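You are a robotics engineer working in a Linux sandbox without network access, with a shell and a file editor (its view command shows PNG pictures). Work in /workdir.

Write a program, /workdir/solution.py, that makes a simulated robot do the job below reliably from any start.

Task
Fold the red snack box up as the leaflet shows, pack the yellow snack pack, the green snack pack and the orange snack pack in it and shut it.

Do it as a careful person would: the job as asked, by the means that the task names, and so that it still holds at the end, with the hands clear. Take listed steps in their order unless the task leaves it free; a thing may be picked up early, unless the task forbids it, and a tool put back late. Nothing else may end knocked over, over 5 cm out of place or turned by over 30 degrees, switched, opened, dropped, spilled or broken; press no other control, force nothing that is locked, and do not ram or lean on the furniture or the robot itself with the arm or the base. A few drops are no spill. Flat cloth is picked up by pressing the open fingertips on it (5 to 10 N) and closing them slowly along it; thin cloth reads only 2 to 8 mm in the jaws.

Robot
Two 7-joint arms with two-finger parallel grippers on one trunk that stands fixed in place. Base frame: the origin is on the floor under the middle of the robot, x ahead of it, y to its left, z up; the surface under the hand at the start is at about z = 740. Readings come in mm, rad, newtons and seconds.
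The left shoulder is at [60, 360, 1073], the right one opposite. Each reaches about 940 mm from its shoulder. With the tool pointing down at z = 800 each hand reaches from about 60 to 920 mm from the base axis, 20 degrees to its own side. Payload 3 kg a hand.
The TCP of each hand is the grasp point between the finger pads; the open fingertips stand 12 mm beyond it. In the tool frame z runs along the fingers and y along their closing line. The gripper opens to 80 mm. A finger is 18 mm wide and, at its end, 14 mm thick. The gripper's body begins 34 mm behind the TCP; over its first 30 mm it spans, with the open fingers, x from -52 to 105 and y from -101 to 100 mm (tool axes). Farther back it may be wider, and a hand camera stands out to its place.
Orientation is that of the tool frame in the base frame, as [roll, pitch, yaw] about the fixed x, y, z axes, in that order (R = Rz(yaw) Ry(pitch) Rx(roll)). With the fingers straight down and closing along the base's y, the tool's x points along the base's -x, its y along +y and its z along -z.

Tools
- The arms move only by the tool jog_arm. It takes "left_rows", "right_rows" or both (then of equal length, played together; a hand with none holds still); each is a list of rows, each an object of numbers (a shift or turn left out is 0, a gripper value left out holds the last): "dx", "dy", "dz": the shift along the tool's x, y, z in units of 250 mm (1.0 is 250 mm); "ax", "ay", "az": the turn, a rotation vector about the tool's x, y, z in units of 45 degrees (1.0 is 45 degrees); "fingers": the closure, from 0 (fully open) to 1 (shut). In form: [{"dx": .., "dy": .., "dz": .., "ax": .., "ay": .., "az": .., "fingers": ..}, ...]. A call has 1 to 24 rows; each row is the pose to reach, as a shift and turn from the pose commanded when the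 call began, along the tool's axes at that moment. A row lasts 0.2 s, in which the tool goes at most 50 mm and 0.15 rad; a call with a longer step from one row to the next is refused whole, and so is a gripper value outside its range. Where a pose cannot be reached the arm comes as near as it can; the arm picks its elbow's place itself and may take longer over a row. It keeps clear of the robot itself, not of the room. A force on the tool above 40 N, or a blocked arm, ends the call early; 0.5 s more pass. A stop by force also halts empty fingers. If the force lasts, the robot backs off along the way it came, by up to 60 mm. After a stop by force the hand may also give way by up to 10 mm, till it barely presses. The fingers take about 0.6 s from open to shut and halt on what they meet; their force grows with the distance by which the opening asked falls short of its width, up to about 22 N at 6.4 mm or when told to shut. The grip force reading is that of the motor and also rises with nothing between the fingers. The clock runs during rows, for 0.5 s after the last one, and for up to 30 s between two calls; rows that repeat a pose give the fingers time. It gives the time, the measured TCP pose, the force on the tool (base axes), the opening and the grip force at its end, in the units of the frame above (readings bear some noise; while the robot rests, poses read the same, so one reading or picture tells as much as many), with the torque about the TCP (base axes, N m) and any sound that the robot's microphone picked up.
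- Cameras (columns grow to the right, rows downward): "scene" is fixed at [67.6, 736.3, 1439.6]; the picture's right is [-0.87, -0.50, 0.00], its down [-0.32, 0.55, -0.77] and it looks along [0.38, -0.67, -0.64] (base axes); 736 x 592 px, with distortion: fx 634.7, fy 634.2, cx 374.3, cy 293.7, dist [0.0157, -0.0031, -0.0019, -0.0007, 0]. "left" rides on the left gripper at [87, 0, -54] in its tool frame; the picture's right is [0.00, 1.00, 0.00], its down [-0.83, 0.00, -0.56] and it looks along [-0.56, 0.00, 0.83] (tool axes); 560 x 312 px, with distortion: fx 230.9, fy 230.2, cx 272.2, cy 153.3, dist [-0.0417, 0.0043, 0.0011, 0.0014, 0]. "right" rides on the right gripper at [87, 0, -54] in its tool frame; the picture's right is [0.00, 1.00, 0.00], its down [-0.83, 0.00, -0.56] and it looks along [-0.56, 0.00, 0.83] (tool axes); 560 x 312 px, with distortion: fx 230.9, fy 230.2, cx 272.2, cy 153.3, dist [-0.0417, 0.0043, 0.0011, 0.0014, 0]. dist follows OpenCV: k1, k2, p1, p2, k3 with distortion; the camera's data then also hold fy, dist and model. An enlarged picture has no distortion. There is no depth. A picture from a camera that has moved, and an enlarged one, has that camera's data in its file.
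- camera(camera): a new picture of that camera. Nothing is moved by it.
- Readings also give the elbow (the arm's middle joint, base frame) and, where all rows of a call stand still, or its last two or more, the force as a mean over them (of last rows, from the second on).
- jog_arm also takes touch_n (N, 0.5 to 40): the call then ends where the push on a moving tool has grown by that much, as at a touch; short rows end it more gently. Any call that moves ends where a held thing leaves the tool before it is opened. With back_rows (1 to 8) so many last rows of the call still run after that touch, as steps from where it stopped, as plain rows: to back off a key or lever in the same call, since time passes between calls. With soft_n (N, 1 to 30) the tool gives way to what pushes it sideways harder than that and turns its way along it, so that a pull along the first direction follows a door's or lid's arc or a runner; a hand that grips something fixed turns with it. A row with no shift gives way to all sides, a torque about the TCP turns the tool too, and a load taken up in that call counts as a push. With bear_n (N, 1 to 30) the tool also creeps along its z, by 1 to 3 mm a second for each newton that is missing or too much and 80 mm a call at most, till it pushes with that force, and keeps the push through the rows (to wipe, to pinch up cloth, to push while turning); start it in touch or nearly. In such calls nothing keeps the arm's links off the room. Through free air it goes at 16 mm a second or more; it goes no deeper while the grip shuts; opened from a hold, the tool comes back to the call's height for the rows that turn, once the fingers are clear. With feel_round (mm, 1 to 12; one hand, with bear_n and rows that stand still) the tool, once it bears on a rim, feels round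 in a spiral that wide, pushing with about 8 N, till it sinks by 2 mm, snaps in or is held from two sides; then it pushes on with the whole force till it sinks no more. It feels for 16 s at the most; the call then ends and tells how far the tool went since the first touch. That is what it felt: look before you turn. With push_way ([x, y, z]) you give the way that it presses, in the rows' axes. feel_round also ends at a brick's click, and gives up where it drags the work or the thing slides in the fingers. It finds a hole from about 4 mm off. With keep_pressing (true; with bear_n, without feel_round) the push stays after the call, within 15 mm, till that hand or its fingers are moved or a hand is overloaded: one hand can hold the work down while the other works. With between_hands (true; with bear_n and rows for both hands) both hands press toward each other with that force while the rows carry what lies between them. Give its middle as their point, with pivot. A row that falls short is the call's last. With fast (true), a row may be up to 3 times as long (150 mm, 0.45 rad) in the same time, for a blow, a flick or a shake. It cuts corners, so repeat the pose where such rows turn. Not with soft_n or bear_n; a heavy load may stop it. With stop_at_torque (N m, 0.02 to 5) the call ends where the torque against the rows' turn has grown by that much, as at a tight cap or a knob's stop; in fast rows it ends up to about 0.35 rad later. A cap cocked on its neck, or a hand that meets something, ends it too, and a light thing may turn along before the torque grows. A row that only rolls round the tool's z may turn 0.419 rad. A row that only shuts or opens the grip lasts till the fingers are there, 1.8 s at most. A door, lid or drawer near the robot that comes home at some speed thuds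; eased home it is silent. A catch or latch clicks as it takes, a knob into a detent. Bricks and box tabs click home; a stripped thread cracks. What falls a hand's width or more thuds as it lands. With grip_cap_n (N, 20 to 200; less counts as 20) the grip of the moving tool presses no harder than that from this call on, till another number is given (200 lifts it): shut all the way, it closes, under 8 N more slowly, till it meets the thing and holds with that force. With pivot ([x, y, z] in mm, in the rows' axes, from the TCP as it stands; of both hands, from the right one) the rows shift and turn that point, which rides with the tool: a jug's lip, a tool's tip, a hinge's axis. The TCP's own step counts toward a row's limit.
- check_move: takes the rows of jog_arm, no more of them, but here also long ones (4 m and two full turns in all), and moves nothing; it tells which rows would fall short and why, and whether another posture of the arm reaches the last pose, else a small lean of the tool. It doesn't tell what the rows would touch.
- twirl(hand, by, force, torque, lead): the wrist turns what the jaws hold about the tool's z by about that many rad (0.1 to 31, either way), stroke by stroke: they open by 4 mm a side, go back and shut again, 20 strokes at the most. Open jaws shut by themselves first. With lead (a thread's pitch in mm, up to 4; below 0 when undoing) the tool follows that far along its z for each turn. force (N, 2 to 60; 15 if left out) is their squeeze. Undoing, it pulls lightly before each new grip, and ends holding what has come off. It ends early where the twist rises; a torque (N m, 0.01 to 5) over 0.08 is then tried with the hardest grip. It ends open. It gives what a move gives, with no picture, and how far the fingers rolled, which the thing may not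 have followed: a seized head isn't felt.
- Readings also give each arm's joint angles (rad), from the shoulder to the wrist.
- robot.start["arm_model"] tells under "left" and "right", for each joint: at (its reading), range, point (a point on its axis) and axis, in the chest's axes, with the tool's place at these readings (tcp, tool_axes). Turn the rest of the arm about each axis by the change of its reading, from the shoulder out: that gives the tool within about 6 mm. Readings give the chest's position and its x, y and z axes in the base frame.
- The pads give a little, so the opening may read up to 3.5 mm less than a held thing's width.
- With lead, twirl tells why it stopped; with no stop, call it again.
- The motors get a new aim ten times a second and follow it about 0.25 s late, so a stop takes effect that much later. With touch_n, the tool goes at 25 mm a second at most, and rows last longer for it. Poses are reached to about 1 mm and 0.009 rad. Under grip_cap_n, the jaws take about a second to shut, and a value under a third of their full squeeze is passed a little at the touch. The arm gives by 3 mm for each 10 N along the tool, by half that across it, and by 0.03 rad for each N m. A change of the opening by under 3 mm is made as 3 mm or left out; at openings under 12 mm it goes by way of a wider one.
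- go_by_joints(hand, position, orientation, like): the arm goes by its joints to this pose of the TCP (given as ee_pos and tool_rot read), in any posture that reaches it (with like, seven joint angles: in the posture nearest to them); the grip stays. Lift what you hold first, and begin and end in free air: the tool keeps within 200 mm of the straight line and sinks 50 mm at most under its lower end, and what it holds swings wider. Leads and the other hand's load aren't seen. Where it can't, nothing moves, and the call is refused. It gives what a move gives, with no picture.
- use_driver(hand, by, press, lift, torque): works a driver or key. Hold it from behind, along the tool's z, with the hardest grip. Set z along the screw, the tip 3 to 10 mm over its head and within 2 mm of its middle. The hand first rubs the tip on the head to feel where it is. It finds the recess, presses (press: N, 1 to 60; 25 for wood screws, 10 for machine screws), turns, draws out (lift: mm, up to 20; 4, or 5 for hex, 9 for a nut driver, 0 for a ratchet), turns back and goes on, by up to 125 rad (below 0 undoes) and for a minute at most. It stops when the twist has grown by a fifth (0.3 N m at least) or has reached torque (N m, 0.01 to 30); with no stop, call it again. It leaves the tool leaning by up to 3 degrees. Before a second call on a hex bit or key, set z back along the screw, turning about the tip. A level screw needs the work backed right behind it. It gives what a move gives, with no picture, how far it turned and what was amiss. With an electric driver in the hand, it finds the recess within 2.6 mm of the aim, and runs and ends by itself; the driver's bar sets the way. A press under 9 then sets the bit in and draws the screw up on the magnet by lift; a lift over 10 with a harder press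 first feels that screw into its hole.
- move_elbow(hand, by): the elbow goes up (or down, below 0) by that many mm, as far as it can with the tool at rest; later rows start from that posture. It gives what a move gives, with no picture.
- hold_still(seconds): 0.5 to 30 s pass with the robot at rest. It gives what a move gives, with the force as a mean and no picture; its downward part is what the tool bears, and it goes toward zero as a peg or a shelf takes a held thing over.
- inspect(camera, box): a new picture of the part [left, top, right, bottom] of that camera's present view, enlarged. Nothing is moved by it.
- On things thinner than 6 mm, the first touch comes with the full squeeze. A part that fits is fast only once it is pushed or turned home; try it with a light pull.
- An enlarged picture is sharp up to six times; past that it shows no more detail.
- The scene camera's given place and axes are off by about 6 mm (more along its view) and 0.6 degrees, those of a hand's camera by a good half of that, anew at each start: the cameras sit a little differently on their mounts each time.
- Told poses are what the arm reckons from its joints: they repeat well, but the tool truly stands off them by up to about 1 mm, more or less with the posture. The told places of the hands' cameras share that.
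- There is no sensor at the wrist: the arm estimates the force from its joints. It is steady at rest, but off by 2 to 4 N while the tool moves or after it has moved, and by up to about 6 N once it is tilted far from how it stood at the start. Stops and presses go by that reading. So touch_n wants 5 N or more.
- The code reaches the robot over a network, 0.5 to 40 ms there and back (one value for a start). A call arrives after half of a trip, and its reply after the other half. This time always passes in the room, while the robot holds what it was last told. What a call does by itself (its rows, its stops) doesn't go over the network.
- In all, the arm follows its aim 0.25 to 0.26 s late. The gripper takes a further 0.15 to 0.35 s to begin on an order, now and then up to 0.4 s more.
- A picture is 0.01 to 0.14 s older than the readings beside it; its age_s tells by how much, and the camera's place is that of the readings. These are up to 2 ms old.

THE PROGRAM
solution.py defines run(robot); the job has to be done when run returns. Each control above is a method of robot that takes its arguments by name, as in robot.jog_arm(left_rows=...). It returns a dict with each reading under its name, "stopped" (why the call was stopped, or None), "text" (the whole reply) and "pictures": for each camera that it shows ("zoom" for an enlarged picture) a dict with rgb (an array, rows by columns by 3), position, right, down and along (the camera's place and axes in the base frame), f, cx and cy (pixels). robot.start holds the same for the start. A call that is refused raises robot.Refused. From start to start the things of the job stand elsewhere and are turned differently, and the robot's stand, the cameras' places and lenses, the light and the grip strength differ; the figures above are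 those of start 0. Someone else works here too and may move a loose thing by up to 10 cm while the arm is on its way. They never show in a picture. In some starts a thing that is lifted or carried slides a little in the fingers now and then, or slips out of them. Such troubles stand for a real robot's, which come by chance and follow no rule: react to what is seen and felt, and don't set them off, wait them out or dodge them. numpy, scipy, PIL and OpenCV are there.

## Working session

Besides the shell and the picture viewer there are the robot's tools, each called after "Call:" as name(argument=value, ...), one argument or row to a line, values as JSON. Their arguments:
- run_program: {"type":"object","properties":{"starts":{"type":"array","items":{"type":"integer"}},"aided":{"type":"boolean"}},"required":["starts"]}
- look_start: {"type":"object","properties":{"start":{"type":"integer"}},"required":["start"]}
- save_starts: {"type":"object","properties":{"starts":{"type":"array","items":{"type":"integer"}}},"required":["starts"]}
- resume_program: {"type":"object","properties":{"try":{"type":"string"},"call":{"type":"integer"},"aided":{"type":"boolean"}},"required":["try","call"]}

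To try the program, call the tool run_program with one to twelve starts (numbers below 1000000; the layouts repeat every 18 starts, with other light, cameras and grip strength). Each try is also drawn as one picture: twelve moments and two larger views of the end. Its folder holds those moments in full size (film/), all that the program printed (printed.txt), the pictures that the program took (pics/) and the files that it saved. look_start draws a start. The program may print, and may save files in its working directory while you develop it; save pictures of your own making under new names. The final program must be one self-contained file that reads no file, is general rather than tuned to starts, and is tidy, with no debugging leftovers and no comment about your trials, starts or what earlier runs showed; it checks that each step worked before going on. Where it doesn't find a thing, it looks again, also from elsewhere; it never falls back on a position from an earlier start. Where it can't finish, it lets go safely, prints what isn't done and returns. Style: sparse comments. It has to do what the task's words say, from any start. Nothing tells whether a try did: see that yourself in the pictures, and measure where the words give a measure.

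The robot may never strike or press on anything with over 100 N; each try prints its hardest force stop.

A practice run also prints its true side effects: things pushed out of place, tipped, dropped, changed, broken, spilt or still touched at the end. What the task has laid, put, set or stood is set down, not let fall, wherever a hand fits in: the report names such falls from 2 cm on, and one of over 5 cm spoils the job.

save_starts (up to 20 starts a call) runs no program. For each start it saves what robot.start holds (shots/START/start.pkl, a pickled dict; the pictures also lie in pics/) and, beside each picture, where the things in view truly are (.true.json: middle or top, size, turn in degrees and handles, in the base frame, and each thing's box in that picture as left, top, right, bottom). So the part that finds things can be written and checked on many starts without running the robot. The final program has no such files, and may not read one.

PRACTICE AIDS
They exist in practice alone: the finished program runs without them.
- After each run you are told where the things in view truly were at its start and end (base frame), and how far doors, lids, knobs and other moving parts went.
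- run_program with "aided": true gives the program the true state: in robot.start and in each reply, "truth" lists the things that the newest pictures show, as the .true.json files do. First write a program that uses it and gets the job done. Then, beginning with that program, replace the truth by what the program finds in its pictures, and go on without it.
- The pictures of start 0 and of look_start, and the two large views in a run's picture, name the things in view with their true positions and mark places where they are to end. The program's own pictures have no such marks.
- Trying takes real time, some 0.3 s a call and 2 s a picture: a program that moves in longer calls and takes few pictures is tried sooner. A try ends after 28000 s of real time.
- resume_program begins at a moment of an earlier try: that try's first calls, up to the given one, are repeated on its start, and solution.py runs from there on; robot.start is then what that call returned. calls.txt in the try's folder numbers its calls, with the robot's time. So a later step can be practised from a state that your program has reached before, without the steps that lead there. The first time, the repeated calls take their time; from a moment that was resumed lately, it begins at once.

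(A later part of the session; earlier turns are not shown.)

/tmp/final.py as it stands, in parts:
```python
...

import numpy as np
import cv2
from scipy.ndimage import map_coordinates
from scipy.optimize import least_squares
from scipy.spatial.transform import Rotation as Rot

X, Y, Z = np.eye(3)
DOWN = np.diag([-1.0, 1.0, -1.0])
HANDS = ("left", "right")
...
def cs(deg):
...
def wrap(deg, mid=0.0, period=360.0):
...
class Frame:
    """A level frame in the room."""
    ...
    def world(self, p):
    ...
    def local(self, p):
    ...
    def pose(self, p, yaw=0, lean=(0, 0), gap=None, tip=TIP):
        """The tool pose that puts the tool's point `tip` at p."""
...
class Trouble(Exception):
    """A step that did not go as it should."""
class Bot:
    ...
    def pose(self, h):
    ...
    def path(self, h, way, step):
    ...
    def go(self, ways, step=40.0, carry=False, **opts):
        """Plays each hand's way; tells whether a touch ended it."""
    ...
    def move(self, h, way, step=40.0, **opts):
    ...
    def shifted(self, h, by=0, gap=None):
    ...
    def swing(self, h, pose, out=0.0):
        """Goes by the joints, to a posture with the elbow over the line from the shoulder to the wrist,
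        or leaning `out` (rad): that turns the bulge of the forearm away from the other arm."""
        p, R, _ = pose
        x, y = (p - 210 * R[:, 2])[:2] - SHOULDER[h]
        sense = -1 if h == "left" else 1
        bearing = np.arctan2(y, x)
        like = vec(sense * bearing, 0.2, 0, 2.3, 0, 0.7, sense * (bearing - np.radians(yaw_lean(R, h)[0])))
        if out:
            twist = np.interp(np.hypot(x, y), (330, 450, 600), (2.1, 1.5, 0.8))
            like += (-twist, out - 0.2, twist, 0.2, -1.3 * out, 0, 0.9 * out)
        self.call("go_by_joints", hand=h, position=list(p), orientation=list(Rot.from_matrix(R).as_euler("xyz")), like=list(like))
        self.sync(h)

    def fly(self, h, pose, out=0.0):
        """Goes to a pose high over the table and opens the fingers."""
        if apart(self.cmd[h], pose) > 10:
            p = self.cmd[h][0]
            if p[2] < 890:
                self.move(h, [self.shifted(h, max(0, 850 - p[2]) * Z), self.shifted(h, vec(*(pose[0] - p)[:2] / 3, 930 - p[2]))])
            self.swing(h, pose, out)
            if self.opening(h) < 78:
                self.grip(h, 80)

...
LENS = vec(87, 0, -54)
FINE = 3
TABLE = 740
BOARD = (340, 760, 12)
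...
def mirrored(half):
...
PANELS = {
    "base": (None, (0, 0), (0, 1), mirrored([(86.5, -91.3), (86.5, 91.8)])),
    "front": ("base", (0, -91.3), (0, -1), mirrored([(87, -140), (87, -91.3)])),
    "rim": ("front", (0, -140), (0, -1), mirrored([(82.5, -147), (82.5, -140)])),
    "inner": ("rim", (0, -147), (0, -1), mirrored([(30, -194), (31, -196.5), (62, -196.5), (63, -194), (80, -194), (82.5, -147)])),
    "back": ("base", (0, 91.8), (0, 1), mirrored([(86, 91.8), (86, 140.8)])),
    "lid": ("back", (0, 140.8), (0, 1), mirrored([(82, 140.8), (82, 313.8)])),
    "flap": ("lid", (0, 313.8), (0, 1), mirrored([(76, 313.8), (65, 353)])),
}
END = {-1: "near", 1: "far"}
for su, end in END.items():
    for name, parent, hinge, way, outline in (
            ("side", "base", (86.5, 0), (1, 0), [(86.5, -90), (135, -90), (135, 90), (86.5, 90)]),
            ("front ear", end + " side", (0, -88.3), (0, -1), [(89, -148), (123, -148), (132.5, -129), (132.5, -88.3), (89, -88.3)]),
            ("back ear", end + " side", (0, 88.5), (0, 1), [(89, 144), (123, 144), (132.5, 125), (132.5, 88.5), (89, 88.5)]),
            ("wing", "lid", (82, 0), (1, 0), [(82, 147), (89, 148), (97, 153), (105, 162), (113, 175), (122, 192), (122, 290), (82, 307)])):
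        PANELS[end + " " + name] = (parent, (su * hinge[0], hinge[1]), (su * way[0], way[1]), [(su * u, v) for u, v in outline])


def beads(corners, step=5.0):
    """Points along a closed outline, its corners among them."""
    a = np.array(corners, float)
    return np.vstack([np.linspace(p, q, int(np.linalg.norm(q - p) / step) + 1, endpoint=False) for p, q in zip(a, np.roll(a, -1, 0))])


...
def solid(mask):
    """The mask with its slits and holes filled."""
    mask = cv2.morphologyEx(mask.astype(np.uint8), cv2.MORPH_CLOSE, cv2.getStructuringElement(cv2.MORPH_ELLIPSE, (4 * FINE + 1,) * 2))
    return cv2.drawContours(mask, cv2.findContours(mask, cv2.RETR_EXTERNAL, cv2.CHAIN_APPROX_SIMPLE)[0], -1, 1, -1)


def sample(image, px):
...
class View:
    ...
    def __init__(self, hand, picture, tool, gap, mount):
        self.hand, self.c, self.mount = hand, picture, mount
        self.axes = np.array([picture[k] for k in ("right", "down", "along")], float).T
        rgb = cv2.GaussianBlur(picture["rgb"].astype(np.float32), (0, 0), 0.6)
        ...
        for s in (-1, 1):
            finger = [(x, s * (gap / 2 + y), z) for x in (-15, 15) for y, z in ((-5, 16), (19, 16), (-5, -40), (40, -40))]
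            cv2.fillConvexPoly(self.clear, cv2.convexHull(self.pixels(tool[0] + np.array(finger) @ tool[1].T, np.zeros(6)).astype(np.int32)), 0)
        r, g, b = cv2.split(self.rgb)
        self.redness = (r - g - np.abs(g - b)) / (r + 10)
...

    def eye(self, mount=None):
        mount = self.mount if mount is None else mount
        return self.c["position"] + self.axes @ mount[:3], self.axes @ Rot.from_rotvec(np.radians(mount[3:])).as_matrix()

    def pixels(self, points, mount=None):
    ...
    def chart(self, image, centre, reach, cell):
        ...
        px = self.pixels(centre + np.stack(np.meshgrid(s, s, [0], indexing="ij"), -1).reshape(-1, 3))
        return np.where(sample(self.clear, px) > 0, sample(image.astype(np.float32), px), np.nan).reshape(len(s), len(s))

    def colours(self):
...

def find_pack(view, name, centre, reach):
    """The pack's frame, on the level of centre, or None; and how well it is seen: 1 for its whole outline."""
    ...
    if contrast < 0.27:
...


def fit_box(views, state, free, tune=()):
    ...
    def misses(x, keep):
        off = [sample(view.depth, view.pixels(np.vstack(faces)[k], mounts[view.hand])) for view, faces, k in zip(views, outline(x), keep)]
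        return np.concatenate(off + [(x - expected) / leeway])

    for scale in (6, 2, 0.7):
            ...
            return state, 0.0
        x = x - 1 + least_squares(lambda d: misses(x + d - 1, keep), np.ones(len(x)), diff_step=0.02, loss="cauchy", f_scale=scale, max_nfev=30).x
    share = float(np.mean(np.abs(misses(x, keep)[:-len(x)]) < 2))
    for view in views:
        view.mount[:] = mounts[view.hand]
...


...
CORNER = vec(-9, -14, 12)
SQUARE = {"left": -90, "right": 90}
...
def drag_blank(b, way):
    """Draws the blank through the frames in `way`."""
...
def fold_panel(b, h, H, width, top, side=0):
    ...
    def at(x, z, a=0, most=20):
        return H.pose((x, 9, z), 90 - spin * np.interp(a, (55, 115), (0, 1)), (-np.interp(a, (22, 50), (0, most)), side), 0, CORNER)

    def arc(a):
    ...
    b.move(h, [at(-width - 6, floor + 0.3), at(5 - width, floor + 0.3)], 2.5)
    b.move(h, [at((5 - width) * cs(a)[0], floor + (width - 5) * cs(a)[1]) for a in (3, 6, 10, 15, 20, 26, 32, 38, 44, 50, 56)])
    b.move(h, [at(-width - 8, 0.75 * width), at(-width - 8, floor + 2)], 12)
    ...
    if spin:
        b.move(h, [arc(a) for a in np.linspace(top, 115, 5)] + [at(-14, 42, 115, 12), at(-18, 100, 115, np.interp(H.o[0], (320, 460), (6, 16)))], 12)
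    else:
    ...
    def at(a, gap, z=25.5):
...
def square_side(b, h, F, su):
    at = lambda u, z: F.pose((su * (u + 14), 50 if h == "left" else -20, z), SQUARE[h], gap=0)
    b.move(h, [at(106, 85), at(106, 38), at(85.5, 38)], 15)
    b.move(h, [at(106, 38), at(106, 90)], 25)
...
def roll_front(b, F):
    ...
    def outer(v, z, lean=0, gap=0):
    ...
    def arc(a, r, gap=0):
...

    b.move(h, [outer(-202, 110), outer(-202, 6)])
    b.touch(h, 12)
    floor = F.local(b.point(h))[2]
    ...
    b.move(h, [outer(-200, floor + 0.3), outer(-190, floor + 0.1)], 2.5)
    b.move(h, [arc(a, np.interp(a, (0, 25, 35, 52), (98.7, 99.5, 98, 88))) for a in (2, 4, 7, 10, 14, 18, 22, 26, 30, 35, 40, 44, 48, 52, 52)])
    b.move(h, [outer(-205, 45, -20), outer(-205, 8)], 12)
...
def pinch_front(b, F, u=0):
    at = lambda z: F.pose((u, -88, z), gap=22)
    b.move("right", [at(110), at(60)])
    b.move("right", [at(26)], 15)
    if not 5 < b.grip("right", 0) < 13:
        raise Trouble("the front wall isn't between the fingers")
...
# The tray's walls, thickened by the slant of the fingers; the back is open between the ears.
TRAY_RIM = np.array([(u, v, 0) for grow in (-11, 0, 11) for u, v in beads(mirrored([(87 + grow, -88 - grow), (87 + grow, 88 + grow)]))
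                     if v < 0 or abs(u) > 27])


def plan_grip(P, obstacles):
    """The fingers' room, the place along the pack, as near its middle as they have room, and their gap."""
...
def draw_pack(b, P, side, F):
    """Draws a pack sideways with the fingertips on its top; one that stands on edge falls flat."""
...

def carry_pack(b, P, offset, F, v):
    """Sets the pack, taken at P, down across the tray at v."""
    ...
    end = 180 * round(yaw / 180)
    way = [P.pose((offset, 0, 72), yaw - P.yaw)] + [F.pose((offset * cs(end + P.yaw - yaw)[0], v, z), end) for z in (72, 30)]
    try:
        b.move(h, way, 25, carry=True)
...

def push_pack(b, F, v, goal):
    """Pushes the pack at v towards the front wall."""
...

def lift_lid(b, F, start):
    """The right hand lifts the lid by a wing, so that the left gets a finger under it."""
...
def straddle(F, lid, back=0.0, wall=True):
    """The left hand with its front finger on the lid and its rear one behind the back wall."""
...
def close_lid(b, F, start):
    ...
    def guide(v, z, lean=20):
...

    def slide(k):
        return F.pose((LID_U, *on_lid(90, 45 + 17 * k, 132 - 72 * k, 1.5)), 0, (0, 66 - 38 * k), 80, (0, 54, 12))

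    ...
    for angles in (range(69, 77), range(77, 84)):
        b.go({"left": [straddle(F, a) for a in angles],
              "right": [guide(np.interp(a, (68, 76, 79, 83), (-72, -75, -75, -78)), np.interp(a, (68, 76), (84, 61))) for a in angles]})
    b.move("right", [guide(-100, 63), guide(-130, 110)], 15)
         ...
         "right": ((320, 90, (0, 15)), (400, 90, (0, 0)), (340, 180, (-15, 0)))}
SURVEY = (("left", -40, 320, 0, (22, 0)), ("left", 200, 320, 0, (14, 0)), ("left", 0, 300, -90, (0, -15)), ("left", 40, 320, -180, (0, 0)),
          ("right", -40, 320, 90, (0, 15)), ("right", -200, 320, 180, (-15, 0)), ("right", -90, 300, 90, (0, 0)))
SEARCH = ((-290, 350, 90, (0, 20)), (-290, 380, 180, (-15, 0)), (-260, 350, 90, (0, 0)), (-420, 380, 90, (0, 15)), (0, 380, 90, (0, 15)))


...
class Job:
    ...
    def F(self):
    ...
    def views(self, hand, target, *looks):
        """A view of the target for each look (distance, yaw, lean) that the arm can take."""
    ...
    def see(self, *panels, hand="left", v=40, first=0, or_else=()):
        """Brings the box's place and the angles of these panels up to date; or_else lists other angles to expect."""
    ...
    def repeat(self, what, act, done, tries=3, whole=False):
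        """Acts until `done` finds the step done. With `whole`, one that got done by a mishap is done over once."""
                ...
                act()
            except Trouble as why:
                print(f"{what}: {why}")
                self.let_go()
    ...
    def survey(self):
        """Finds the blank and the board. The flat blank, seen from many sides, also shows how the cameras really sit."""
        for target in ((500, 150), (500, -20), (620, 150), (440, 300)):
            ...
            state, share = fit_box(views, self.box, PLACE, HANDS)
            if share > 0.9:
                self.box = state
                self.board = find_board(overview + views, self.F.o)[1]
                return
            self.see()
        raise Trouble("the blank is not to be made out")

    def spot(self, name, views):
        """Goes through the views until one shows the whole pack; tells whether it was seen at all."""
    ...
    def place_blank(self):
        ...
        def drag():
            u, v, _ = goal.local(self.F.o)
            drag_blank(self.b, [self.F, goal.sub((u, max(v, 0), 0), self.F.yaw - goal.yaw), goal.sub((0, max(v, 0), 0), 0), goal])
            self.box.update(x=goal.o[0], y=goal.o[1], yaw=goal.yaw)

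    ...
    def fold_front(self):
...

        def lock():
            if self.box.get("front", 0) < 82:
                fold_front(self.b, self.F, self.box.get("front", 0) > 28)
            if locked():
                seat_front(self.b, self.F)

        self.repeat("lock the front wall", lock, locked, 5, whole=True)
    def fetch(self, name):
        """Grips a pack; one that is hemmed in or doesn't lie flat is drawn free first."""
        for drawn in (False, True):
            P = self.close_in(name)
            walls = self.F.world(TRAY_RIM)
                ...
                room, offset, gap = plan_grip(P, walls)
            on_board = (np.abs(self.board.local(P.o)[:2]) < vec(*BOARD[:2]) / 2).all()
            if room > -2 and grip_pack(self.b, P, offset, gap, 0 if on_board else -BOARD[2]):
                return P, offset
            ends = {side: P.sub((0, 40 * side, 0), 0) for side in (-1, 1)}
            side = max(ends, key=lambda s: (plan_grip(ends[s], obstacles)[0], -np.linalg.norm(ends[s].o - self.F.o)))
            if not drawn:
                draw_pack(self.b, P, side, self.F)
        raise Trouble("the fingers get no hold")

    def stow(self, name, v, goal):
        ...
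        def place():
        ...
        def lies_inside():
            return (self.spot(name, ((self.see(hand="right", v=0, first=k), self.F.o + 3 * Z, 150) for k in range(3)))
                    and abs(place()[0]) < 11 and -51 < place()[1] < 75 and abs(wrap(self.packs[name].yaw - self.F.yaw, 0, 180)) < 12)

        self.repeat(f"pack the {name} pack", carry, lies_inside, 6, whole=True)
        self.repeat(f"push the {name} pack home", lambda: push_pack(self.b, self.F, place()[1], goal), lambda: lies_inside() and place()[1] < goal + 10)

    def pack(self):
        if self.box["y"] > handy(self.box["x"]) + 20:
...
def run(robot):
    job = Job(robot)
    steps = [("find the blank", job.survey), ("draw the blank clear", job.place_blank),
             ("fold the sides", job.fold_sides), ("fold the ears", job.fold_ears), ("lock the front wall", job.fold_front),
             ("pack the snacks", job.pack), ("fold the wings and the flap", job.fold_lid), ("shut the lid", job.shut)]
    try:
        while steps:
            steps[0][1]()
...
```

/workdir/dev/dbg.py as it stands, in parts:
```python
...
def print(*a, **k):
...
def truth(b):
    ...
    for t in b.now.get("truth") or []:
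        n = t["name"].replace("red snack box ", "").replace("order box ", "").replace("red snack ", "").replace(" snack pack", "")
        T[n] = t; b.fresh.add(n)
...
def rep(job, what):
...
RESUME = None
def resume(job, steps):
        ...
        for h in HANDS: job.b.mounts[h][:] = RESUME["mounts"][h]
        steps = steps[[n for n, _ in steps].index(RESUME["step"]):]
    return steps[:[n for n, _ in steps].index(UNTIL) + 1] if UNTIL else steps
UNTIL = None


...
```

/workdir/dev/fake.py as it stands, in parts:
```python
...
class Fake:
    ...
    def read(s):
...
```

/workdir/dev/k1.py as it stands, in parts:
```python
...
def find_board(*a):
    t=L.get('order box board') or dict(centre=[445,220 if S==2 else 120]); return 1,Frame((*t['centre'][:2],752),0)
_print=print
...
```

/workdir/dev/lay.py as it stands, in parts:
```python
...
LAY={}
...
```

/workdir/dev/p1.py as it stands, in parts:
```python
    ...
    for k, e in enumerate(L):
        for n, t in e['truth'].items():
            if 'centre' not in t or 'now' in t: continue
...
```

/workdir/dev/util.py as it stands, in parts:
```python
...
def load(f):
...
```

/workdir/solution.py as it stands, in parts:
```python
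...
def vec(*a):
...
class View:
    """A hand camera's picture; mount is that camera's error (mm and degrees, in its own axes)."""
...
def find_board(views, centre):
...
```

```bash
cd /workdir/dev && sed -i "s/        for n, t in e\['truth'\].items():/        if not isinstance(e['truth'], dict) or 'stage' not in e: continue\n        for n, t in e['truth'].items():/" p1.py && python3 p1.py | cut -c1-250
```

```text
051_start0 7 []
051_start13 7 []
051_start17 7 []
051_start2 7 []
051_start3 7 []
051_start5 7 []
051_start7 7 []
051_start8 7 []
052_start3 28 []
052_start4 40 []
053_start0 18 []
053_start17 24 []
053_start3 14 []
053_start5 17 []
055_start0 41 []
055_start17 38 []
055_start3 15 []
055_start5 20 []
059_start0 4 []
060_start0 3 []
061_start0 2 []
062_start5 2 []
063_start1 9 []
063_start2 57 []
063_start3 38 []
063_start5 34 []
063_start6 33 []
063_start7 37 []
064_start1 35 []
064_start10 38 []
064_start11 46 []
064_start12 32 []
064_start8 41 []
064_start9 35 []
065_start1 8 []
066_start9 44 []
067_start9 78 []
068_start12 33 []
068_start13 35 []
068_start14 36 []
068_start15 43 []
068_start16 35 ['#17 lock the fro orange [-21. -32.   0.]']
068_start20 36 []
068_start23 37 []
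```

```bash
cd /workdir/dev && sed -n '/=== lock/,/=== pack/p' ../runs/068_start16/log.txt | cut -c1-200; python3 - <<'EOF'
import pickle, numpy as np
L = pickle.load(open('../runs/068_start16/views.pkl','rb'))
for k in (9,10,15,16,17,18,19):
    T=L[k]['truth']; print(k, L[k]['n'], L[k]['stage'], {n:(np.round(T[n]['centre']).tolist(), round(T[n]['yaw']), round(T[n]['tilt'])) for n in ('box','yellow','green','orange') if n in T})
EOF
```

```text
=== lock the front wall call 152 t=320
in z0=0.7 t=338 [ -11.6 -206.5    0.8] F[ 0.3 -6.   1.4] gap 0.0/23N box 400,136,753 y-1 t0 
52 t=342 [ -11.7 -158.1   63. ] F[-0.1 -5.2  0.3] gap 0.0/22N box 399,137,753 y-1 t0 FW=18 WT=50 IW=14
out t=344 [ -11.1 -220.1    7.3] F[-0.1 -0.6  0.3] gap 0.0/23N box 399,137,753 y-1 t0 FW=3 WT=21 IW=-1
under t=347 [ -11.6 -183.2   26.4] F[-0.4 -2.3 -0.7] gap 0.0/22N box 399,137,753 y-1 t0 FW=9 WT=31 IW=4
55 t=349 [ -11.9 -152.5   62.2] F[-0.6 -4.1 -0.8] gap 0.0/23N box 400,137,756 y-1 t2 FW=27 WT=46 IW=9 BW=2
90 t=352 [ -11.6 -129.6   61.6] F[ 0.3 -3.8  0.6] gap 59.6/0N box 400,137,753 y-1 t0 FW=70 WT=40 BW=-0
roll t=352 [ -11.3 -117.8   58.9] F[-1.8 -2.3  1.8] gap 59.8/0N box 400,137,753 y-1 t0 FW=76 WT=45
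roll t=354 [ -11.1 -106.9   53.1] F[-1.1 -1.   4.4] gap 60.1/0N box 400,137,753 y-1 t0 FW=81 WT=52 IW=11
roll t=354 [-11.3 -95.   49.8] F[ 1.5 -1.6  6.2] gap 50.4/2N box 400,137,753 y-1 t0 nFE=90 FW=85 WT=61
roll t=355 [-11.1 -85.8  46.2] F[ 0.8 -1.2  4.5] gap 42.8/1N box 400,136,753 y-1 t0 FW=89 WT=72
roll t=356 [-11.5 -79.   42.4] F[-0.1 -4.1  3.9] gap 37.8/0N box 400,136,753 y-1 t0 fFE=90 WT=83
down t=357 [-11.5 -75.2  40.4] F[ 0.9 -2.6  2.7] gap 38.0/0N box 400,136,753 y-1 t0 WT=89 IW=8
down t=358 [-11.5 -74.6  34.9] F[-0.2 -2.8  3.2] gap 38.0/0N box 400,136,753 y-1 t0 WT=98 IW=11
down t=359 [-11.4 -75.2  26.1] F[ 0.7 -0.4  4.8] gap 34.4/1N box 400,136,753 y-1 t0 IW=32
down t=362 [-11.9 -77.7  15.5] F[-0.1  0.8  2.7] gap 31.3/1N box 400,136,753 y-1 t0 IW=52
down t=363 [-11.6 -78.1   6.4] F[0.1 1.6 2.2] gap 31.3/1N box 400,136,753 y-1 t0 IW=58
down t=363 [-11.7 -77.5   8.3] F[ 0.9  3.7 -0.4] gap 31.5/2N box 400,136,754 y-1 t0 
pinch t=366 [-11.7 -86.8   9.4] F[ -1.4 -11.2   0.8] gap 10.1/29N box 400,136,754 y-1 t0 WT=69 IW=110
eased 12 t=369 box 400,136,754 y-1 t0 WT=72
   HEARD heard: click, click
palm t=371 [-11.5 -87.4   6.8] F[-4.9 -5.2 19.2] gap 9.4/12N box 400,136,753 y-1 t0 WT=82 IW=99
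released t=377 box 399,136,753 y-1 t0 
SEE#17 l share 0.99 at 400.4 135.4 -0.9 err 1.4 -0.6 0.1 FW=89(90) WT=91(82) IW=90(98)
seat t=400 [-46.  -81.9  52.2] F[-2.  -2.4 16.6] gap 0.0/23N box 399,136,753 y-1 t0 WT=87 IW=92
seat t=407 [ 46.4 -80.8  52.7] F[-1.  -0.9 14.7] gap 0.0/22N box 399,137,753 y-1 t0 
SEE#18 l share 0.98 at 400.3 135.9 -0.8 err 1.3 -0.1 0.2 FW=88(89) WT=89(88) IW=90(92)
=== pack the snacks call 205 t=416
9 26 draw the blank clear {'box': ([445.0, 113.0, 753.0], 0, 0), 'yellow': ([574.0, -183.0, 762.0], -148, 0), 'green': ([445.0, -180.0, 762.0], -92, 0), 'orange': ([353.0, -150.0, 762.0], -53, 0)}
10 29 draw the blank clear {'box': ([445.0, 113.0, 753.0], 0, 0), 'yellow': ([574.0, -183.0, 762.0], -148, 0), 'green': ([445.0, -180.0, 762.0], -92, 0), 'orange': ([353.0, -150.0, 762.0], -53, 0)}
15 129 fold the ears {'box': ([399.0, 136.0, 753.0], -1, 0), 'yellow': ([574.0, -183.0, 762.0], -148, 0), 'green': ([445.0, -180.0, 762.0], -92, 0), 'orange': ([353.0, -150.0, 762.0], -53, 0)}
16 152 fold the ears {'box': ([399.0, 136.0, 754.0], -1, 0), 'yellow': ([574.0, -183.0, 762.0], -148, 0), 'green': ([445.0, -180.0, 762.0], -92, 0), 'orange': ([353.0, -150.0, 762.0], -53, 0)}
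17 191 lock the front wall {'box': ([399.0, 136.0, 753.0], -1, 0), 'yellow': ([574.0, -183.0, 762.0], -148, 0), 'green': ([445.0, -180.0, 762.0], -92, 0), 'orange': ([332.0, -182.0, 762.0], -50, 0)}
18 205 lock the front wall {'box': ([399.0, 136.0, 754.0], -1, 0), 'yellow': ([574.0, -183.0, 762.0], -148, 0), 'green': ([445.0, -180.0, 762.0], -92, 0), 'orange': ([332.0, -182.0, 762.0], -50, 0)}
19 208 pack the snacks {'box': ([399.0, 136.0, 754.0], -1, 0), 'yellow': ([574.0, -183.0, 762.0], -148, 0), 'green': ([445.0, -180.0, 762.0], -92, 0), 'orange': ([332.0, -182.0, 762.0], -50, 0)}
```

```bash
cd /workdir/dev && cat > p2.py <<'EOF'
import pickle, glob, numpy as np, os
for d in sorted(glob.glob('../runs/0[56]*')):
    f = d + '/views.pkl'
    if not os.path.exists(f) or d[8:11] in ('066','067'): continue
    L = pickle.load(open(f, 'rb'))
    last = {}; out = []
    for k, e in enumerate(L):
        if not isinstance(e['truth'], dict) or not e.get('stage','').startswith('pack') or 'box' not in e['truth']: continue
        B = np.array(e['truth']['box']['centre'])
        for n in ('yellow','green','orange'):
            t = e['truth'].get(n)
            if not t: continue
            c = np.array(t['centre'], float)
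            if n in last and np.linalg.norm(c - last[n]) > 4 and c[1] < B[1] - 100:
                out.append('#%d(call %d) %s %s' % (k, e['n'], n, (c - last[n]).round()))
            last[n] = c
    if out: print(d[8:], out)
EOF
python3 p2.py | cut -c1-250
```

```text
064_start11 ['#21(call 223) yellow [11. 10.  0.]', '#32(call 289) orange [ 17. 106.   0.]']
```

```bash
cd /workdir/dev
cat > p3.py <<'EOF'
from vv import *
for run in "063_start2 063_start3 063_start5 063_start7 064_start1 064_start8 064_start10 068_start12 068_start14 068_start16 068_start23".split():
    L=[e for e in load(run) if e['stage'].startswith('find')]
    m={e['hand']:e['mount'] for e in load(run) if not e['stage'].startswith('find')}
    V=[View(e['hand'],e['cam'],e['pose'],e['gap'],m[e['hand']]) for e in L]
    s=L[-1]['state']; sc,B=find_board(V[:1]+V[-7:],vec(s['x'],s['y'],752))
    t=L[-1]['truth'].get('board'); print(run,len(L),round(float(sc),2),B.o,B.yaw,t and t['centre'])
EOF
python3 p3.py
```

```text
063_start2 9 0.79 [486.6 207.1 752. ] 0.0 [490.0, 208.0, 746.0]
063_start3 10 0.87 [430.9 209.3 752. ] 0.0 [432.0, 208.0, 746.0]
063_start5 9 0.78 [636.5 162.4 752. ] -0.5 [636.0, 160.0, 746.0]
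063_start7 9 0.96 [444.9 171.5 752. ] 0.0 [445.0, 170.0, 746.0]
064_start1 9 0.87 [436.4 130.4 752. ] -0.5 [436.0, 128.0, 746.0]
064_start8 9 0.91 [486.7 167.7 752. ] 0.0 [486.0, 166.0, 746.0]
064_start10 9 0.9 [436.4 170.1 752. ] 0.0 [436.0, 169.0, 746.0]
068_start12 9 0.89 [445.3 121.4 752. ] 0.0 [445.0, 120.0, 746.0]
068_start14 9 0.89 [445.  171.4 752. ] 0.0 [445.0, 170.0, 746.0]
068_start16 9 0.92 [446.3 121.2 752. ] 0.0 [445.0, 120.0, 746.0]
068_start23 9 0.79 [636.4 162.1 752. ] -0.5 [636.0, 160.0, 746.0]
```

```bash
cd /workdir/dev && mkdir -p old/c11 && cp lib.py see.py fold.py pack.py lid.py job.py dbg.py old/c11/ && cat > ed1.py <<'EOF'
def sub(f, *pairs):
    s = open(f).read()
    for a, b in pairs:
        assert s.count(a) == 1, (f, a, s.count(a))
        s = s.replace(a, b)
    open(f, "w").write(s)

sub("lib.py",
('X, Y, Z = np.eye(3)\n', 'Z = np.array([0.0, 0.0, 1.0])\n'),
('import numpy as np\nimport cv2\n', 'import cv2\nimport numpy as np\n'),
('''        self.call("go_by_joints", hand=h, position=list(p), orientation=list(Rot.from_matrix(R).as_euler("xyz")), like=list(like))
''', '''        orientation = Rot.from_matrix(R).as_euler("xyz")
        self.call("go_by_joints", hand=h, position=list(p), orientation=list(orientation), like=list(like))
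'''),
('''                self.move(h, [self.shifted(h, max(0, 850 - p[2]) * Z), self.shifted(h, vec(*(pose[0] - p)[:2] / 3, 930 - p[2]))])
''', '''                onward = vec(*(pose[0] - p)[:2] / 3, 930 - p[2])
                self.move(h, [self.shifted(h, max(0, 850 - p[2]) * Z), self.shifted(h, onward)])
'''),
)

sub("see.py",
('''    "inner": ("rim", (0, -147), (0, -1), mirrored([(30, -194), (31, -196.5), (62, -196.5), (63, -194), (80, -194), (82.5, -147)])),
''', '''    "inner": ("rim", (0, -147), (0, -1),
              mirrored([(30, -194), (31, -196.5), (62, -196.5), (63, -194), (80, -194), (82.5, -147)])),
'''),
('''END = {-1: "near", 1: "far"}
for su, end in END.items():
    for name, parent, hinge, way, outline in (
            ("side", "base", (86.5, 0), (1, 0), [(86.5, -90), (135, -90), (135, 90), (86.5, 90)]),
            ("front ear", end + " side", (0, -88.3), (0, -1), [(89, -148), (123, -148), (132.5, -129), (132.5, -88.3), (89, -88.3)]),
            ("back ear", end + " side", (0, 88.5), (0, 1), [(89, 144), (123, 144), (132.5, 125), (132.5, 88.5), (89, 88.5)]),
            ("wing", "lid", (82, 0), (1, 0), [(82, 147), (89, 148), (97, 153), (105, 162), (113, 175), (122, 192), (122, 290), (82, 307)])):
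        PANELS[end + " " + name] = (parent, (su * hinge[0], hinge[1]), (su * way[0], way[1]), [(su * u, v) for u, v in outline])
''', '''# Panels that there are two of, as they lie at the far end.
TWINS = {
    "side": ("base", (86.5, 0), (1, 0), [(86.5, -90), (135, -90), (135, 90), (86.5, 90)]),
    "front ear": ("side", (0, -88.3), (0, -1), [(89, -148), (123, -148), (132.5, -129), (132.5, -88.3), (89, -88.3)]),
    "back ear": ("side", (0, 88.5), (0, 1), [(89, 144), (123, 144), (132.5, 125), (132.5, 88.5), (89, 88.5)]),
    "wing": ("lid", (82, 0), (1, 0),
             [(82, 147), (89, 148), (97, 153), (105, 162), (113, 175), (122, 192), (122, 290), (82, 307)]),
}
END = {-1: "near", 1: "far"}
PANELS.update({f"{end} {name}": (f"{end} {parent}" if parent in TWINS else parent, *(vec(su, 1) * p for p in shape))
               for su, end in END.items() for name, (parent, *shape) in TWINS.items()})
'''),
('''    return np.vstack([np.linspace(p, q, int(np.linalg.norm(q - p) / step) + 1, endpoint=False) for p, q in zip(a, np.roll(a, -1, 0))])
''', '''    edges = zip(a, np.roll(a, -1, 0))
    return np.vstack([np.linspace(p, q, int(np.linalg.norm(q - p) / step) + 1, endpoint=False) for p, q in edges])
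'''),
('''    mask = cv2.morphologyEx(mask.astype(np.uint8), cv2.MORPH_CLOSE, cv2.getStructuringElement(cv2.MORPH_ELLIPSE, (4 * FINE + 1,) * 2))
''', '''    disc = cv2.getStructuringElement(cv2.MORPH_ELLIPSE, (4 * FINE + 1,) * 2)
    mask = cv2.morphologyEx(mask.astype(np.uint8), cv2.MORPH_CLOSE, disc)
'''),
('''            finger = [(x, s * (gap / 2 + y), z) for x in (-15, 15) for y, z in ((-5, 16), (19, 16), (-5, -40), (40, -40))]
            cv2.fillConvexPoly(self.clear, cv2.convexHull(self.pixels(tool[0] + np.array(finger) @ tool[1].T, np.zeros(6)).astype(np.int32)), 0)
''', '''            finger = np.array([(x, s * (gap / 2 + y), z) for x in (-15, 15) for y, z in FINGER])
            corners = self.pixels(tool[0] + finger @ tool[1].T, np.zeros(6))
            cv2.fillConvexPoly(self.clear, cv2.convexHull(corners.astype(np.int32)), 0)
'''),
('''FINE = 3
''', '''FINGER = ((-5, 16), (19, 16), (-5, -40), (40, -40))
FINE = 3
'''),
('''        return self.c["position"] + self.axes @ mount[:3], self.axes @ Rot.from_rotvec(np.radians(mount[3:])).as_matrix()
''', '''        twist = Rot.from_rotvec(np.radians(mount[3:])).as_matrix()
        return self.c["position"] + self.axes @ mount[:3], self.axes @ twist
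'''),
('''        return np.where(sample(self.clear, px) > 0, sample(image.astype(np.float32), px), np.nan).reshape(len(s), len(s))
''', '''        return np.where(sample(self.clear, px) > 0, sample(image.astype(np.float32), px), np.nan).reshape(len(s), -1)
'''),
('''        off = [sample(view.depth, view.pixels(np.vstack(faces)[k], mounts[view.hand])) for view, faces, k in zip(views, outline(x), keep)]
''', '''        off = [sample(view.depth, view.pixels(np.vstack(faces)[k], mounts[view.hand]))
               for view, faces, k in zip(views, outline(x), keep)]
'''),
('''        x = x - 1 + least_squares(lambda d: misses(x + d - 1, keep), np.ones(len(x)), diff_step=0.02, loss="cauchy", f_scale=scale, max_nfev=30).x
''', '''        x = x - 1 + least_squares(lambda d: misses(x + d - 1, keep), np.ones(len(x)),
                                  diff_step=0.02, loss="cauchy", f_scale=scale, max_nfev=30).x
'''),
)

sub("fold.py",
('''        return H.pose((x, 9, z), 90 - spin * np.interp(a, (55, 115), (0, 1)), (-np.interp(a, (22, 50), (0, most)), side), 0, CORNER)
''', '''        yaw, lean = 90 - spin * np.interp(a, (55, 115), (0, 1)), np.interp(a, (22, 50), (0, most))
        return H.pose((x, 9, z), yaw, (-lean, side), 0, CORNER)
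'''),
('''    b.move(h, [at((5 - width) * cs(a)[0], floor + (width - 5) * cs(a)[1]) for a in (3, 6, 10, 15, 20, 26, 32, 38, 44, 50, 56)])''',
 '''    angles = (3, 6, 10, 15, 20, 26, 32, 38, 44, 50, 56)
    b.move(h, [at((5 - width) * cs(a)[0], floor + (width - 5) * cs(a)[1]) for a in angles])'''),
('''        b.move(h, [arc(a) for a in np.linspace(top, 115, 5)] + [at(-14, 42, 115, 12), at(-18, 100, 115, np.interp(H.o[0], (320, 460), (6, 16)))], 12)''',
 '''        away = [at(-14, 42, 115, 12), at(-18, 100, 115, np.interp(H.o[0], (320, 460), (6, 16)))]
        b.move(h, [arc(a) for a in np.linspace(top, 115, 5)] + away, 12)'''),
('''    b.move(h, [arc(a, np.interp(a, (0, 25, 35, 52), (98.7, 99.5, 98, 88))) for a in (2, 4, 7, 10, 14, 18, 22, 26, 30, 35, 40, 44, 48, 52, 52)])''',
 '''    angles = (2, 4, 7, 10, 14, 18, 22, 26, 30, 35, 40, 44, 48, 52, 52)
    b.move(h, [arc(a, np.interp(a, (0, 25, 35, 52), (98.7, 99.5, 98, 88))) for a in angles])'''),
('''    at = lambda u, z: F.pose((su * (u + 14), 50 if h == "left" else -20, z), SQUARE[h], gap=0)
''', '''    def at(u, z):
        return F.pose((su * (u + 14), 50 if h == "left" else -20, z), SQUARE[h], gap=0)

'''),
('''    at = lambda z: F.pose((u, -88, z), gap=22)
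    b.move("right", [at(110), at(60)])
    b.move("right", [at(26)], 15)
''', '''    b.move("right", [F.pose((u, -88, z), gap=22) for z in (110, 60)])
    b.move("right", [F.pose((u, -88, 26), gap=22)], 15)
'''),
)

sub("pack.py",
('''TRAY_RIM = np.array([(u, v, 0) for grow in (-11, 0, 11) for u, v in beads(mirrored([(87 + grow, -88 - grow), (87 + grow, 88 + grow)]))
                     if v < 0 or abs(u) > 27])
''', '''TRAY_RIM = np.array([(u, v, 0) for half in (76, 87, 98)
                     for u, v in beads(mirrored([(half, -half - 1), (half, half + 1)])) if v < 0 or abs(u) > 27])
'''),
('''    way = [P.pose((offset, 0, 72), yaw - P.yaw)] + [F.pose((offset * cs(end + P.yaw - yaw)[0], v, z), end) for z in (72, 30)]
''', '''    u = offset * cs(end + P.yaw - yaw)[0]
    way = [P.pose((offset, 0, 72), yaw - P.yaw)] + [F.pose((u, v, z), end) for z in (72, 30)]
'''),
)

sub("lid.py",
('''        b.go({"left": [straddle(F, a) for a in angles],
              "right": [guide(np.interp(a, (68, 76, 79, 83), (-72, -75, -75, -78)), np.interp(a, (68, 76), (84, 61))) for a in angles]})''',
 '''        b.go({"left": [straddle(F, a) for a in angles], "right": [steer(a) for a in angles]})'''),
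('''    def slide(k):
''', '''    def steer(lid):
        return guide(np.interp(lid, (68, 76, 79, 83), (-72, -75, -75, -78)), np.interp(lid, (68, 76), (84, 61)))

    def slide(k):
'''),
)

sub("job.py",
('''SURVEY = (("left", -40, 320, 0, (22, 0)), ("left", 200, 320, 0, (14, 0)), ("left", 0, 300, -90, (0, -15)), ("left", 40, 320, -180, (0, 0)),
          ("right", -40, 320, 90, (0, 15)), ("right", -200, 320, 180, (-15, 0)), ("right", -90, 300, 90, (0, 0)))
SEARCH = ((-290, 350, 90, (0, 20)), (-290, 380, 180, (-15, 0)), (-260, 350, 90, (0, 0)), (-420, 380, 90, (0, 15)), (0, 380, 90, (0, 15)))
''', '''# the same for the flat blank and for the packs, each after the v that is looked at
SURVEY = (("left", -40, 320, 0, (22, 0)), ("left", 200, 320, 0, (14, 0)), ("left", 0, 300, -90, (0, -15)),
          ("left", 40, 320, -180, (0, 0)), ("right", -40, 320, 90, (0, 15)), ("right", -200, 320, 180, (-15, 0)),
          ("right", -90, 300, 90, (0, 0)))
SEARCH = ((-290, 350, 90, (0, 20)), (-290, 380, 180, (-15, 0)), (-260, 350, 90, (0, 0)), (-420, 380, 90, (0, 15)),
          (0, 380, 90, (0, 15)))
'''),
('''"""Finds the blank and the board. The flat blank, seen from many sides, also shows how the cameras really sit."""''',
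 '''"""Finds the blank and the board. The flat blank, seen from many sides, also shows how the cameras sit."""'''),
('''            drag_blank(self.b, [self.F, goal.sub((u, max(v, 0), 0), self.F.yaw - goal.yaw), goal.sub((0, max(v, 0), 0), 0), goal])
''', '''            clear = goal.sub((0, max(v, 0), 0), 0)
            drag_blank(self.b, [self.F, clear.sub((u, 0, 0), self.F.yaw - goal.yaw), clear, goal])
'''),
('''            return (self.spot(name, ((self.see(hand="right", v=0, first=k), self.F.o + 3 * Z, 150) for k in range(3)))
                    and abs(place()[0]) < 11 and -51 < place()[1] < 75 and abs(wrap(self.packs[name].yaw - self.F.yaw, 0, 180)) < 12)
''', '''            views = ((self.see(hand="right", v=0, first=k), self.F.o + 3 * Z, 150) for k in range(3))
            return (self.spot(name, views) and abs(place()[0]) < 11 and -51 < place()[1] < 75
                    and abs(wrap(self.packs[name].yaw - self.F.yaw, 0, 180)) < 12)
'''),
('''        self.repeat(f"push the {name} pack home", lambda: push_pack(self.b, self.F, place()[1], goal), lambda: lies_inside() and place()[1] < goal + 10)
''', '''        self.repeat(f"push the {name} pack home", lambda: push_pack(self.b, self.F, place()[1], goal),
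                    lambda: lies_inside() and place()[1] < goal + 10)
'''),
('''    steps = [("find the blank", job.survey), ("draw the blank clear", job.place_blank),
             ("fold the sides", job.fold_sides), ("fold the ears", job.fold_ears), ("lock the front wall", job.fold_front),
             ("pack the snacks", job.pack), ("fold the wings and the flap", job.fold_lid), ("shut the lid", job.shut)]
''', '''    steps = [("find the blank", job.survey), ("draw the blank clear", job.place_blank),
             ("fold the sides", job.fold_sides), ("fold the ears", job.fold_ears),
             ("lock the front wall", job.fold_front), ("pack the snacks", job.pack),
             ("fold the wings and the flap", job.fold_lid), ("shut the lid", job.shut)]
'''),
)
EOF
python3 ed1.py && python3 fin.py /tmp/final.py; awk 'length>120 {print NR": "length": "$0}' /tmp/final.py | cut -c1-200
cat > eq.py <<'EOF'
"""Old and new stripped programs make the same calls and see the same."""
import sys, pickle, glob, numpy as np
from fake import *
from lay import LAY
def load(f):
    g = {}; exec(open(f).read(), g); return g
def flat(a):
    if isinstance(a, dict): return [x for k in sorted(a) for x in flat(a[k])]
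    if isinstance(a, (list, tuple, np.ndarray)): return [x for b in a for x in flat(b)]
    return [] if isinstance(a, str) else [float(a)]
def calls(g, s):
    L = LAY[s]; Frame = g['Frame']
    TRUE = {n: Frame((*L[n + ' snack pack']['centre'][:2], 752), L[n + ' snack pack']['yaw']) for n in g['PACKS']}
    mp, pp = g['carry_pack'], g['push_pack']
    def carry(b, P, o, F, v): mp(b, P, o, F, v); TRUE[min(TRUE, key=lambda n: np.linalg.norm(TRUE[n].o - P.o))] = F.sub((0, v, 0), 0)
    def push(b, F, v, k): pp(b, F, v, k); TRUE[min(TRUE, key=lambda n: np.linalg.norm(TRUE[n].o - F.world((0, v, 0))))] = F.sub((0, k, 0), 0)
    def fit(self, view, panels=(), o=()):
        if not hasattr(self, 'init'): self.init = 1; t = L['red snack box']; self.box.update(x=t['centre'][0], y=t['centre'][1], yaw=t['yaw'])
        for p in panels: self.box[p] = 90 if p != 'flap' else 70
        return True
    ll = g['lift_lid']
    def lift(b, *a): b.robot.tag = 'lift_lid'; ll(b, *a); b.robot.tag = ''
    t = L.get('order box board') or dict(centre=[445, 120])
    g.update(carry_pack=carry, push_pack=push, lift_lid=lift, find_pack=lambda v, n, *a: (TRUE[n], 1), ear_angle=lambda *a: 90, fit_box=lambda v, s, *a: (s, 1), find_board=lambda *a: (1, Frame((*t['centre'][:2], 752), 0)))
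    g['Job'].fit = fit; g['Bot'].look = lambda *a: None
    out = []; c = g['Bot'].call
    def call(self, tool, **a): out.append((tool, flat(a))); c(self, tool, **a)
    g['Bot'].call = call
    Fake.note = lambda s: None
    g['run'](Fake()); return out
A, B = sys.argv[1:3]
for s in (0, 5, 7):
    a, b = calls(load(A), s), calls(load(B), s)
    d = [i for i, (x, y) in enumerate(zip(a, b)) if x[0] != y[0] or len(x[1]) != len(y[1]) or not np.allclose(x[1], y[1], atol=1e-7)]
    print(s, len(a), len(b), 'first difference', d[:1])
ga, gb = load(A), load(B)
print('rims', all(np.allclose(ga['RIMS'][n], gb['RIMS'][n]) for n in ga['RIMS']), list(ga['PANELS']) == list(gb['PANELS']), np.allclose(ga['TRAY_RIM'], gb['TRAY_RIM']))
for e in pickle.load(open('../runs/068_start15/views.pkl', 'rb'))[10::4]:
    r = []
    for g in (ga, gb):
        V = g['View'](e['hand'], e['cam'], e['pose'], e['gap'], e['mount'].copy())
        st = e.get('before')
        P, sc = g['find_pack'](V, 'green', np.array(e['truth']['green']['centre'][:2] + [752.]), 200)
        r.append(flat([g['fit_box']([V], st, g['PLACE'] + tuple(e['panels'])) if st else [], sc, P.o if P else []]))
    print(np.allclose(*r), end=' ')
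EOF
python3 eq.py old/final0.py /tmp/final.py
```

```text
unused: []
undefined: []
1267 lines; 0 over 120; 0 over 130; semicolons: []
0 364 364 first difference []
5 365 365 first difference []
7 364 364 first difference []
rims True True True
True True True True True True True True True 
```

```bash
cd /workdir/dev && cat > ed2.py <<'EOF'
from ed0 import sub
sub("fold.py",
('''    b.move(h, [outer(-202, 110), outer(-202, 6)])
''', '''    b.move(h, [outer(-202, 110), outer(-202, 32)])
    if b.move(h, [outer(-202, 6)], 4, touch_n=8):
        raise Trouble("something lies right before the blank")
'''))
sub("job.py",
('''            if share > 0.9:
                self.box = state
                self.board = find_board(overview + views, self.F.o)[1]; rep(self, "board")
                return
            self.see()
        raise Trouble("the blank is not to be made out")
''', '''            contrast, board = find_board(overview + views, self.F.o)
            if share > 0.9 and contrast > 0.45:
                self.box, self.board = state, board; rep(self, "board")
                return
            self.see()
        raise Trouble("the blank on its board is not to be made out")
'''),
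('''        def lock():
            if self.box.get("front", 0) < 82:
''', '''        def lock():
            if self.box.get("front", 90) < 28:
                # It has stayed flat: a pack may have come to lie in the way.
                self.place_blank()
            if self.box.get("front", 0) < 82:
'''),
('''        """Grips a pack; one that is hemmed in or doesn't lie flat is drawn free first."""
        for drawn in (False, True):
''', '''        """Grips a pack; one that is hemmed in, or gives no hold where it lies, is drawn free first."""
        missed = None
        for _ in range(3):
'''),
('''            on_board = (np.abs(self.board.local(P.o)[:2]) < vec(*BOARD[:2]) / 2).all()
            if room > -2 and grip_pack(self.b, P, offset, gap, 0 if on_board else -BOARD[2]):
                return P, offset
            ends = {side: P.sub((0, 40 * side, 0), 0) for side in (-1, 1)}
            side = max(ends, key=lambda s: (plan_grip(ends[s], obstacles)[0], -np.linalg.norm(ends[s].o - self.F.o)))
            if not drawn:
                draw_pack(self.b, P, side, self.F)
''', '''            if room > -2 and not (missed and np.linalg.norm(P.o - missed.o) < 12):
                on_board = (np.abs(self.board.local(P.o)[:2]) < vec(*BOARD[:2]) / 2).all()
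                if grip_pack(self.b, P, offset, gap, 0 if on_board else -BOARD[2]):
                    return P, offset
                missed = P
            else:
                ends = {side: P.sub((0, 40 * side, 0), 0) for side in (-1, 1)}
                merit = {side: (plan_grip(Q, obstacles)[0], -np.linalg.norm(Q.o - self.F.o)) for side, Q in ends.items()}
                draw_pack(self.b, P, max(merit, key=merit.get), self.F)
                missed = None
'''),
('''    except Trouble as why:
        print(f"Stopped''', '''    except Exception as why:
        print(f"Stopped'''),
)
sub("dbg.py",
('''        steps = steps[[n for n, _ in steps].index(RESUME["step"]):]
''', '''        steps = steps[[n for n, _ in steps].index(RESUME["step"]):]
    if PRE: steps = [("pre", lambda: PRE(job))] + steps
'''), ("UNTIL = None\n", "UNTIL = PRE = None\n"))
EOF
head -7 ed1.py > ed0.py; python3 ed2.py && python3 fin.py /tmp/final.py; awk 'length>120 {print NR": "length": "$0}' /tmp/final.py | cut -c1-200
./b.sh 068_start16 'lock the front wall' 'pack the snacks'
cat >> ../solution.py <<'EOF'
def PRE(job):
    carry_pack(job.b, *job.fetch("yellow"), job.F, -224)
    job.see()
_gp = grip_pack
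NUDGE = [0, 1]
def grip_pack(b, P, offset, gap, floor):
    if NUDGE and NUDGE.pop(0):
        # stands for a pack that is moved after the look
        P = P.sub((10, 35, 0), 10)
    return _gp(b, P, offset, gap, floor)
EOF
python3 -m py_compile ../solution.py
```

```text
unused: []
undefined: []
1276 lines; 1 over 120; 0 over 130; semicolons: []
1180: 121:                 merit = {side: (plan_grip(Q, obstacles)[0], -np.linalg.norm(Q.o - self.F.o)) for side, Q in ends.items()}
=== lock the front wall call 152 t=320
```

Call:
resume_program(
  try="068_start16",
  call=152,
  aided=true,
)

```text
start 16: the program ran to its end; ended at 755 s after 228 calls; force stops 0; side effects: none; picture: runs/069_start16/film.png
truly, at the start (base frame, mm): red snack box middle [445.0, 113.0, 753.0], turned 0.0 degrees; yellow snack pack middle [574.0, -183.0, 762.0], turned -148.0 degrees; red snack box inside top [445.0, 115.0, 755.0], turned 0.0 degrees; green snack pack middle [445.0, -180.0, 762.0], turned -92.0 degrees; orange snack pack middle [353.0, -150.0, 762.0], turned -53.0 degrees; red snack box right back ear middle [556.0, 229.0, 753.0], turned to 0.0 degrees (shut 90.0, open 0.0); red snack box right lid wing middle [546.0, 344.0, 753.0], turned to 0.0 degrees (shut 90.0, open 0.0); red snack box inner wall middle [445.0, -58.0, 753.0], turned to 0.0 degrees (shut 90.0, open 0.0); red snack box right front ear middle [556.0, -4.0, 753.0], turned to -0.0 degrees (shut 90.0, open 0.0); order box leaflet middle [762.0, 83.0, 873.0], turned -87.0 degrees; red snack box wall top middle [445.0, -31.0, 753.0], turned to -0.0 degrees (shut 90.0, open 0.0); red snack box lid middle [445.0, 341.0, 753.0], turned to 0.0 degrees (shut 90.0, open 0.0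); red snack box back wall middle [445.0, 230.0, 753.0], turned to -0.0 degrees (shut 90.0, open 0.0); red snack box right side middle [556.0, 114.0, 753.0], turned to 0.0 degrees (shut 90.0, open 0.0); red snack box front wall middle [445.0, -3.0, 753.0], turned to -0.0 degrees (shut 90.0, open 0.0); red snack box lid flap middle [445.0, 447.0, 753.0], turned to 0.0 degrees (shut 90.0, open 0.0)
truly, at the end (base frame, mm): red snack box middle [391.0, 145.0, 753.0], turned 0.0 degrees; yellow snack pack middle [392.0, 102.0, 765.0], turned -179.0 degrees; red snack box inside top [391.0, 147.0, 755.0], turned 0.0 degrees; green snack pack middle [388.0, 144.0, 765.0], turned -179.0 degrees; orange snack pack middle [392.0, 190.0, 765.0], turned 0.0 degrees; red snack box lid flap middle [390.0, 479.0, 754.0], turned to 0.1 degrees (shut 90.0, open 0.0); red snack box lid middle [390.0, 372.0, 753.0], turned to -0.0 degrees (shut 90.0, open 0.0); red snack box right lid wing middle [491.0, 376.0, 754.0], turned to 0.1 degrees (shut 90.0, open 0.0); red snack box left lid wing middle [289.0, 375.0, 754.0], turned to 0.1 degrees (shut 90.0, open 0.0); red snack box back wall middle [391.0, 261.0, 753.0], turned to 0.0 degrees (shut 90.0, open 0.0); red snack box right back ear middle [450.0, 234.0, 778.0], turned to 88.0 degrees (shut 90.0, open 0.0); red snack box left back ear middle [332.0, 233.0, 777.0], turned to 90.0 degrees (shut 90.0, open 0.0); red snack box right side middle [477.0, 145.0, 778.0], turned to 90.2 degrees (shut 90.0, open 0.0)
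truly, parts that move: red snack box right back ear turns from 90 (shut) to 0 (open) degrees: 0 at the start, -59.5 to 152.4 on the way, 88 at the end; red snack box right lid wing turns from 90 (shut) to 0 (open) degrees: 0 at the start, 0 to 0.2 on the way, 0.1 at the end; red snack box inner wall turns from 90 (shut) to 0 (open) degrees: 0 at the start, -0.5 to 104 on the way, 92.6 at the end; red snack box right front ear turns from 90 (shut) to 0 (open) degrees: -0 at the start, -52 to 152.2 on the way, 89.6 at the end; red snack box wall top turns from 90 (shut) to 0 (open) degrees: -0 at the start, -0.1 to 98.6 on the way, 86.6 at the end; red snack box lid turns from 90 (shut) to 0 (open) degrees: 0 at the start, -0.1 to 1.3 on the way, -0 at the end; red snack box back wall turns from 90 (shut) to 0 (open) degrees: -0 at the start, -0.9 to 1.4 on the way, 0 at the end; red snack box right side turns from 90 (shut) to 0 (open) degrees: 0 at the start, 0 to 154.9 on the way, 90.2 at the end
lock the front wall: something lies right before the blank
FAIL call 23 t=370 box 399,136,753 y-1 t0 nBE=90 fBE=88
end t=754 box 391,145,753 y0 t0 fS=90 nBE=90 fBE=88 BW=0 LID=-0 nW=0 fW=0 FL=0
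```

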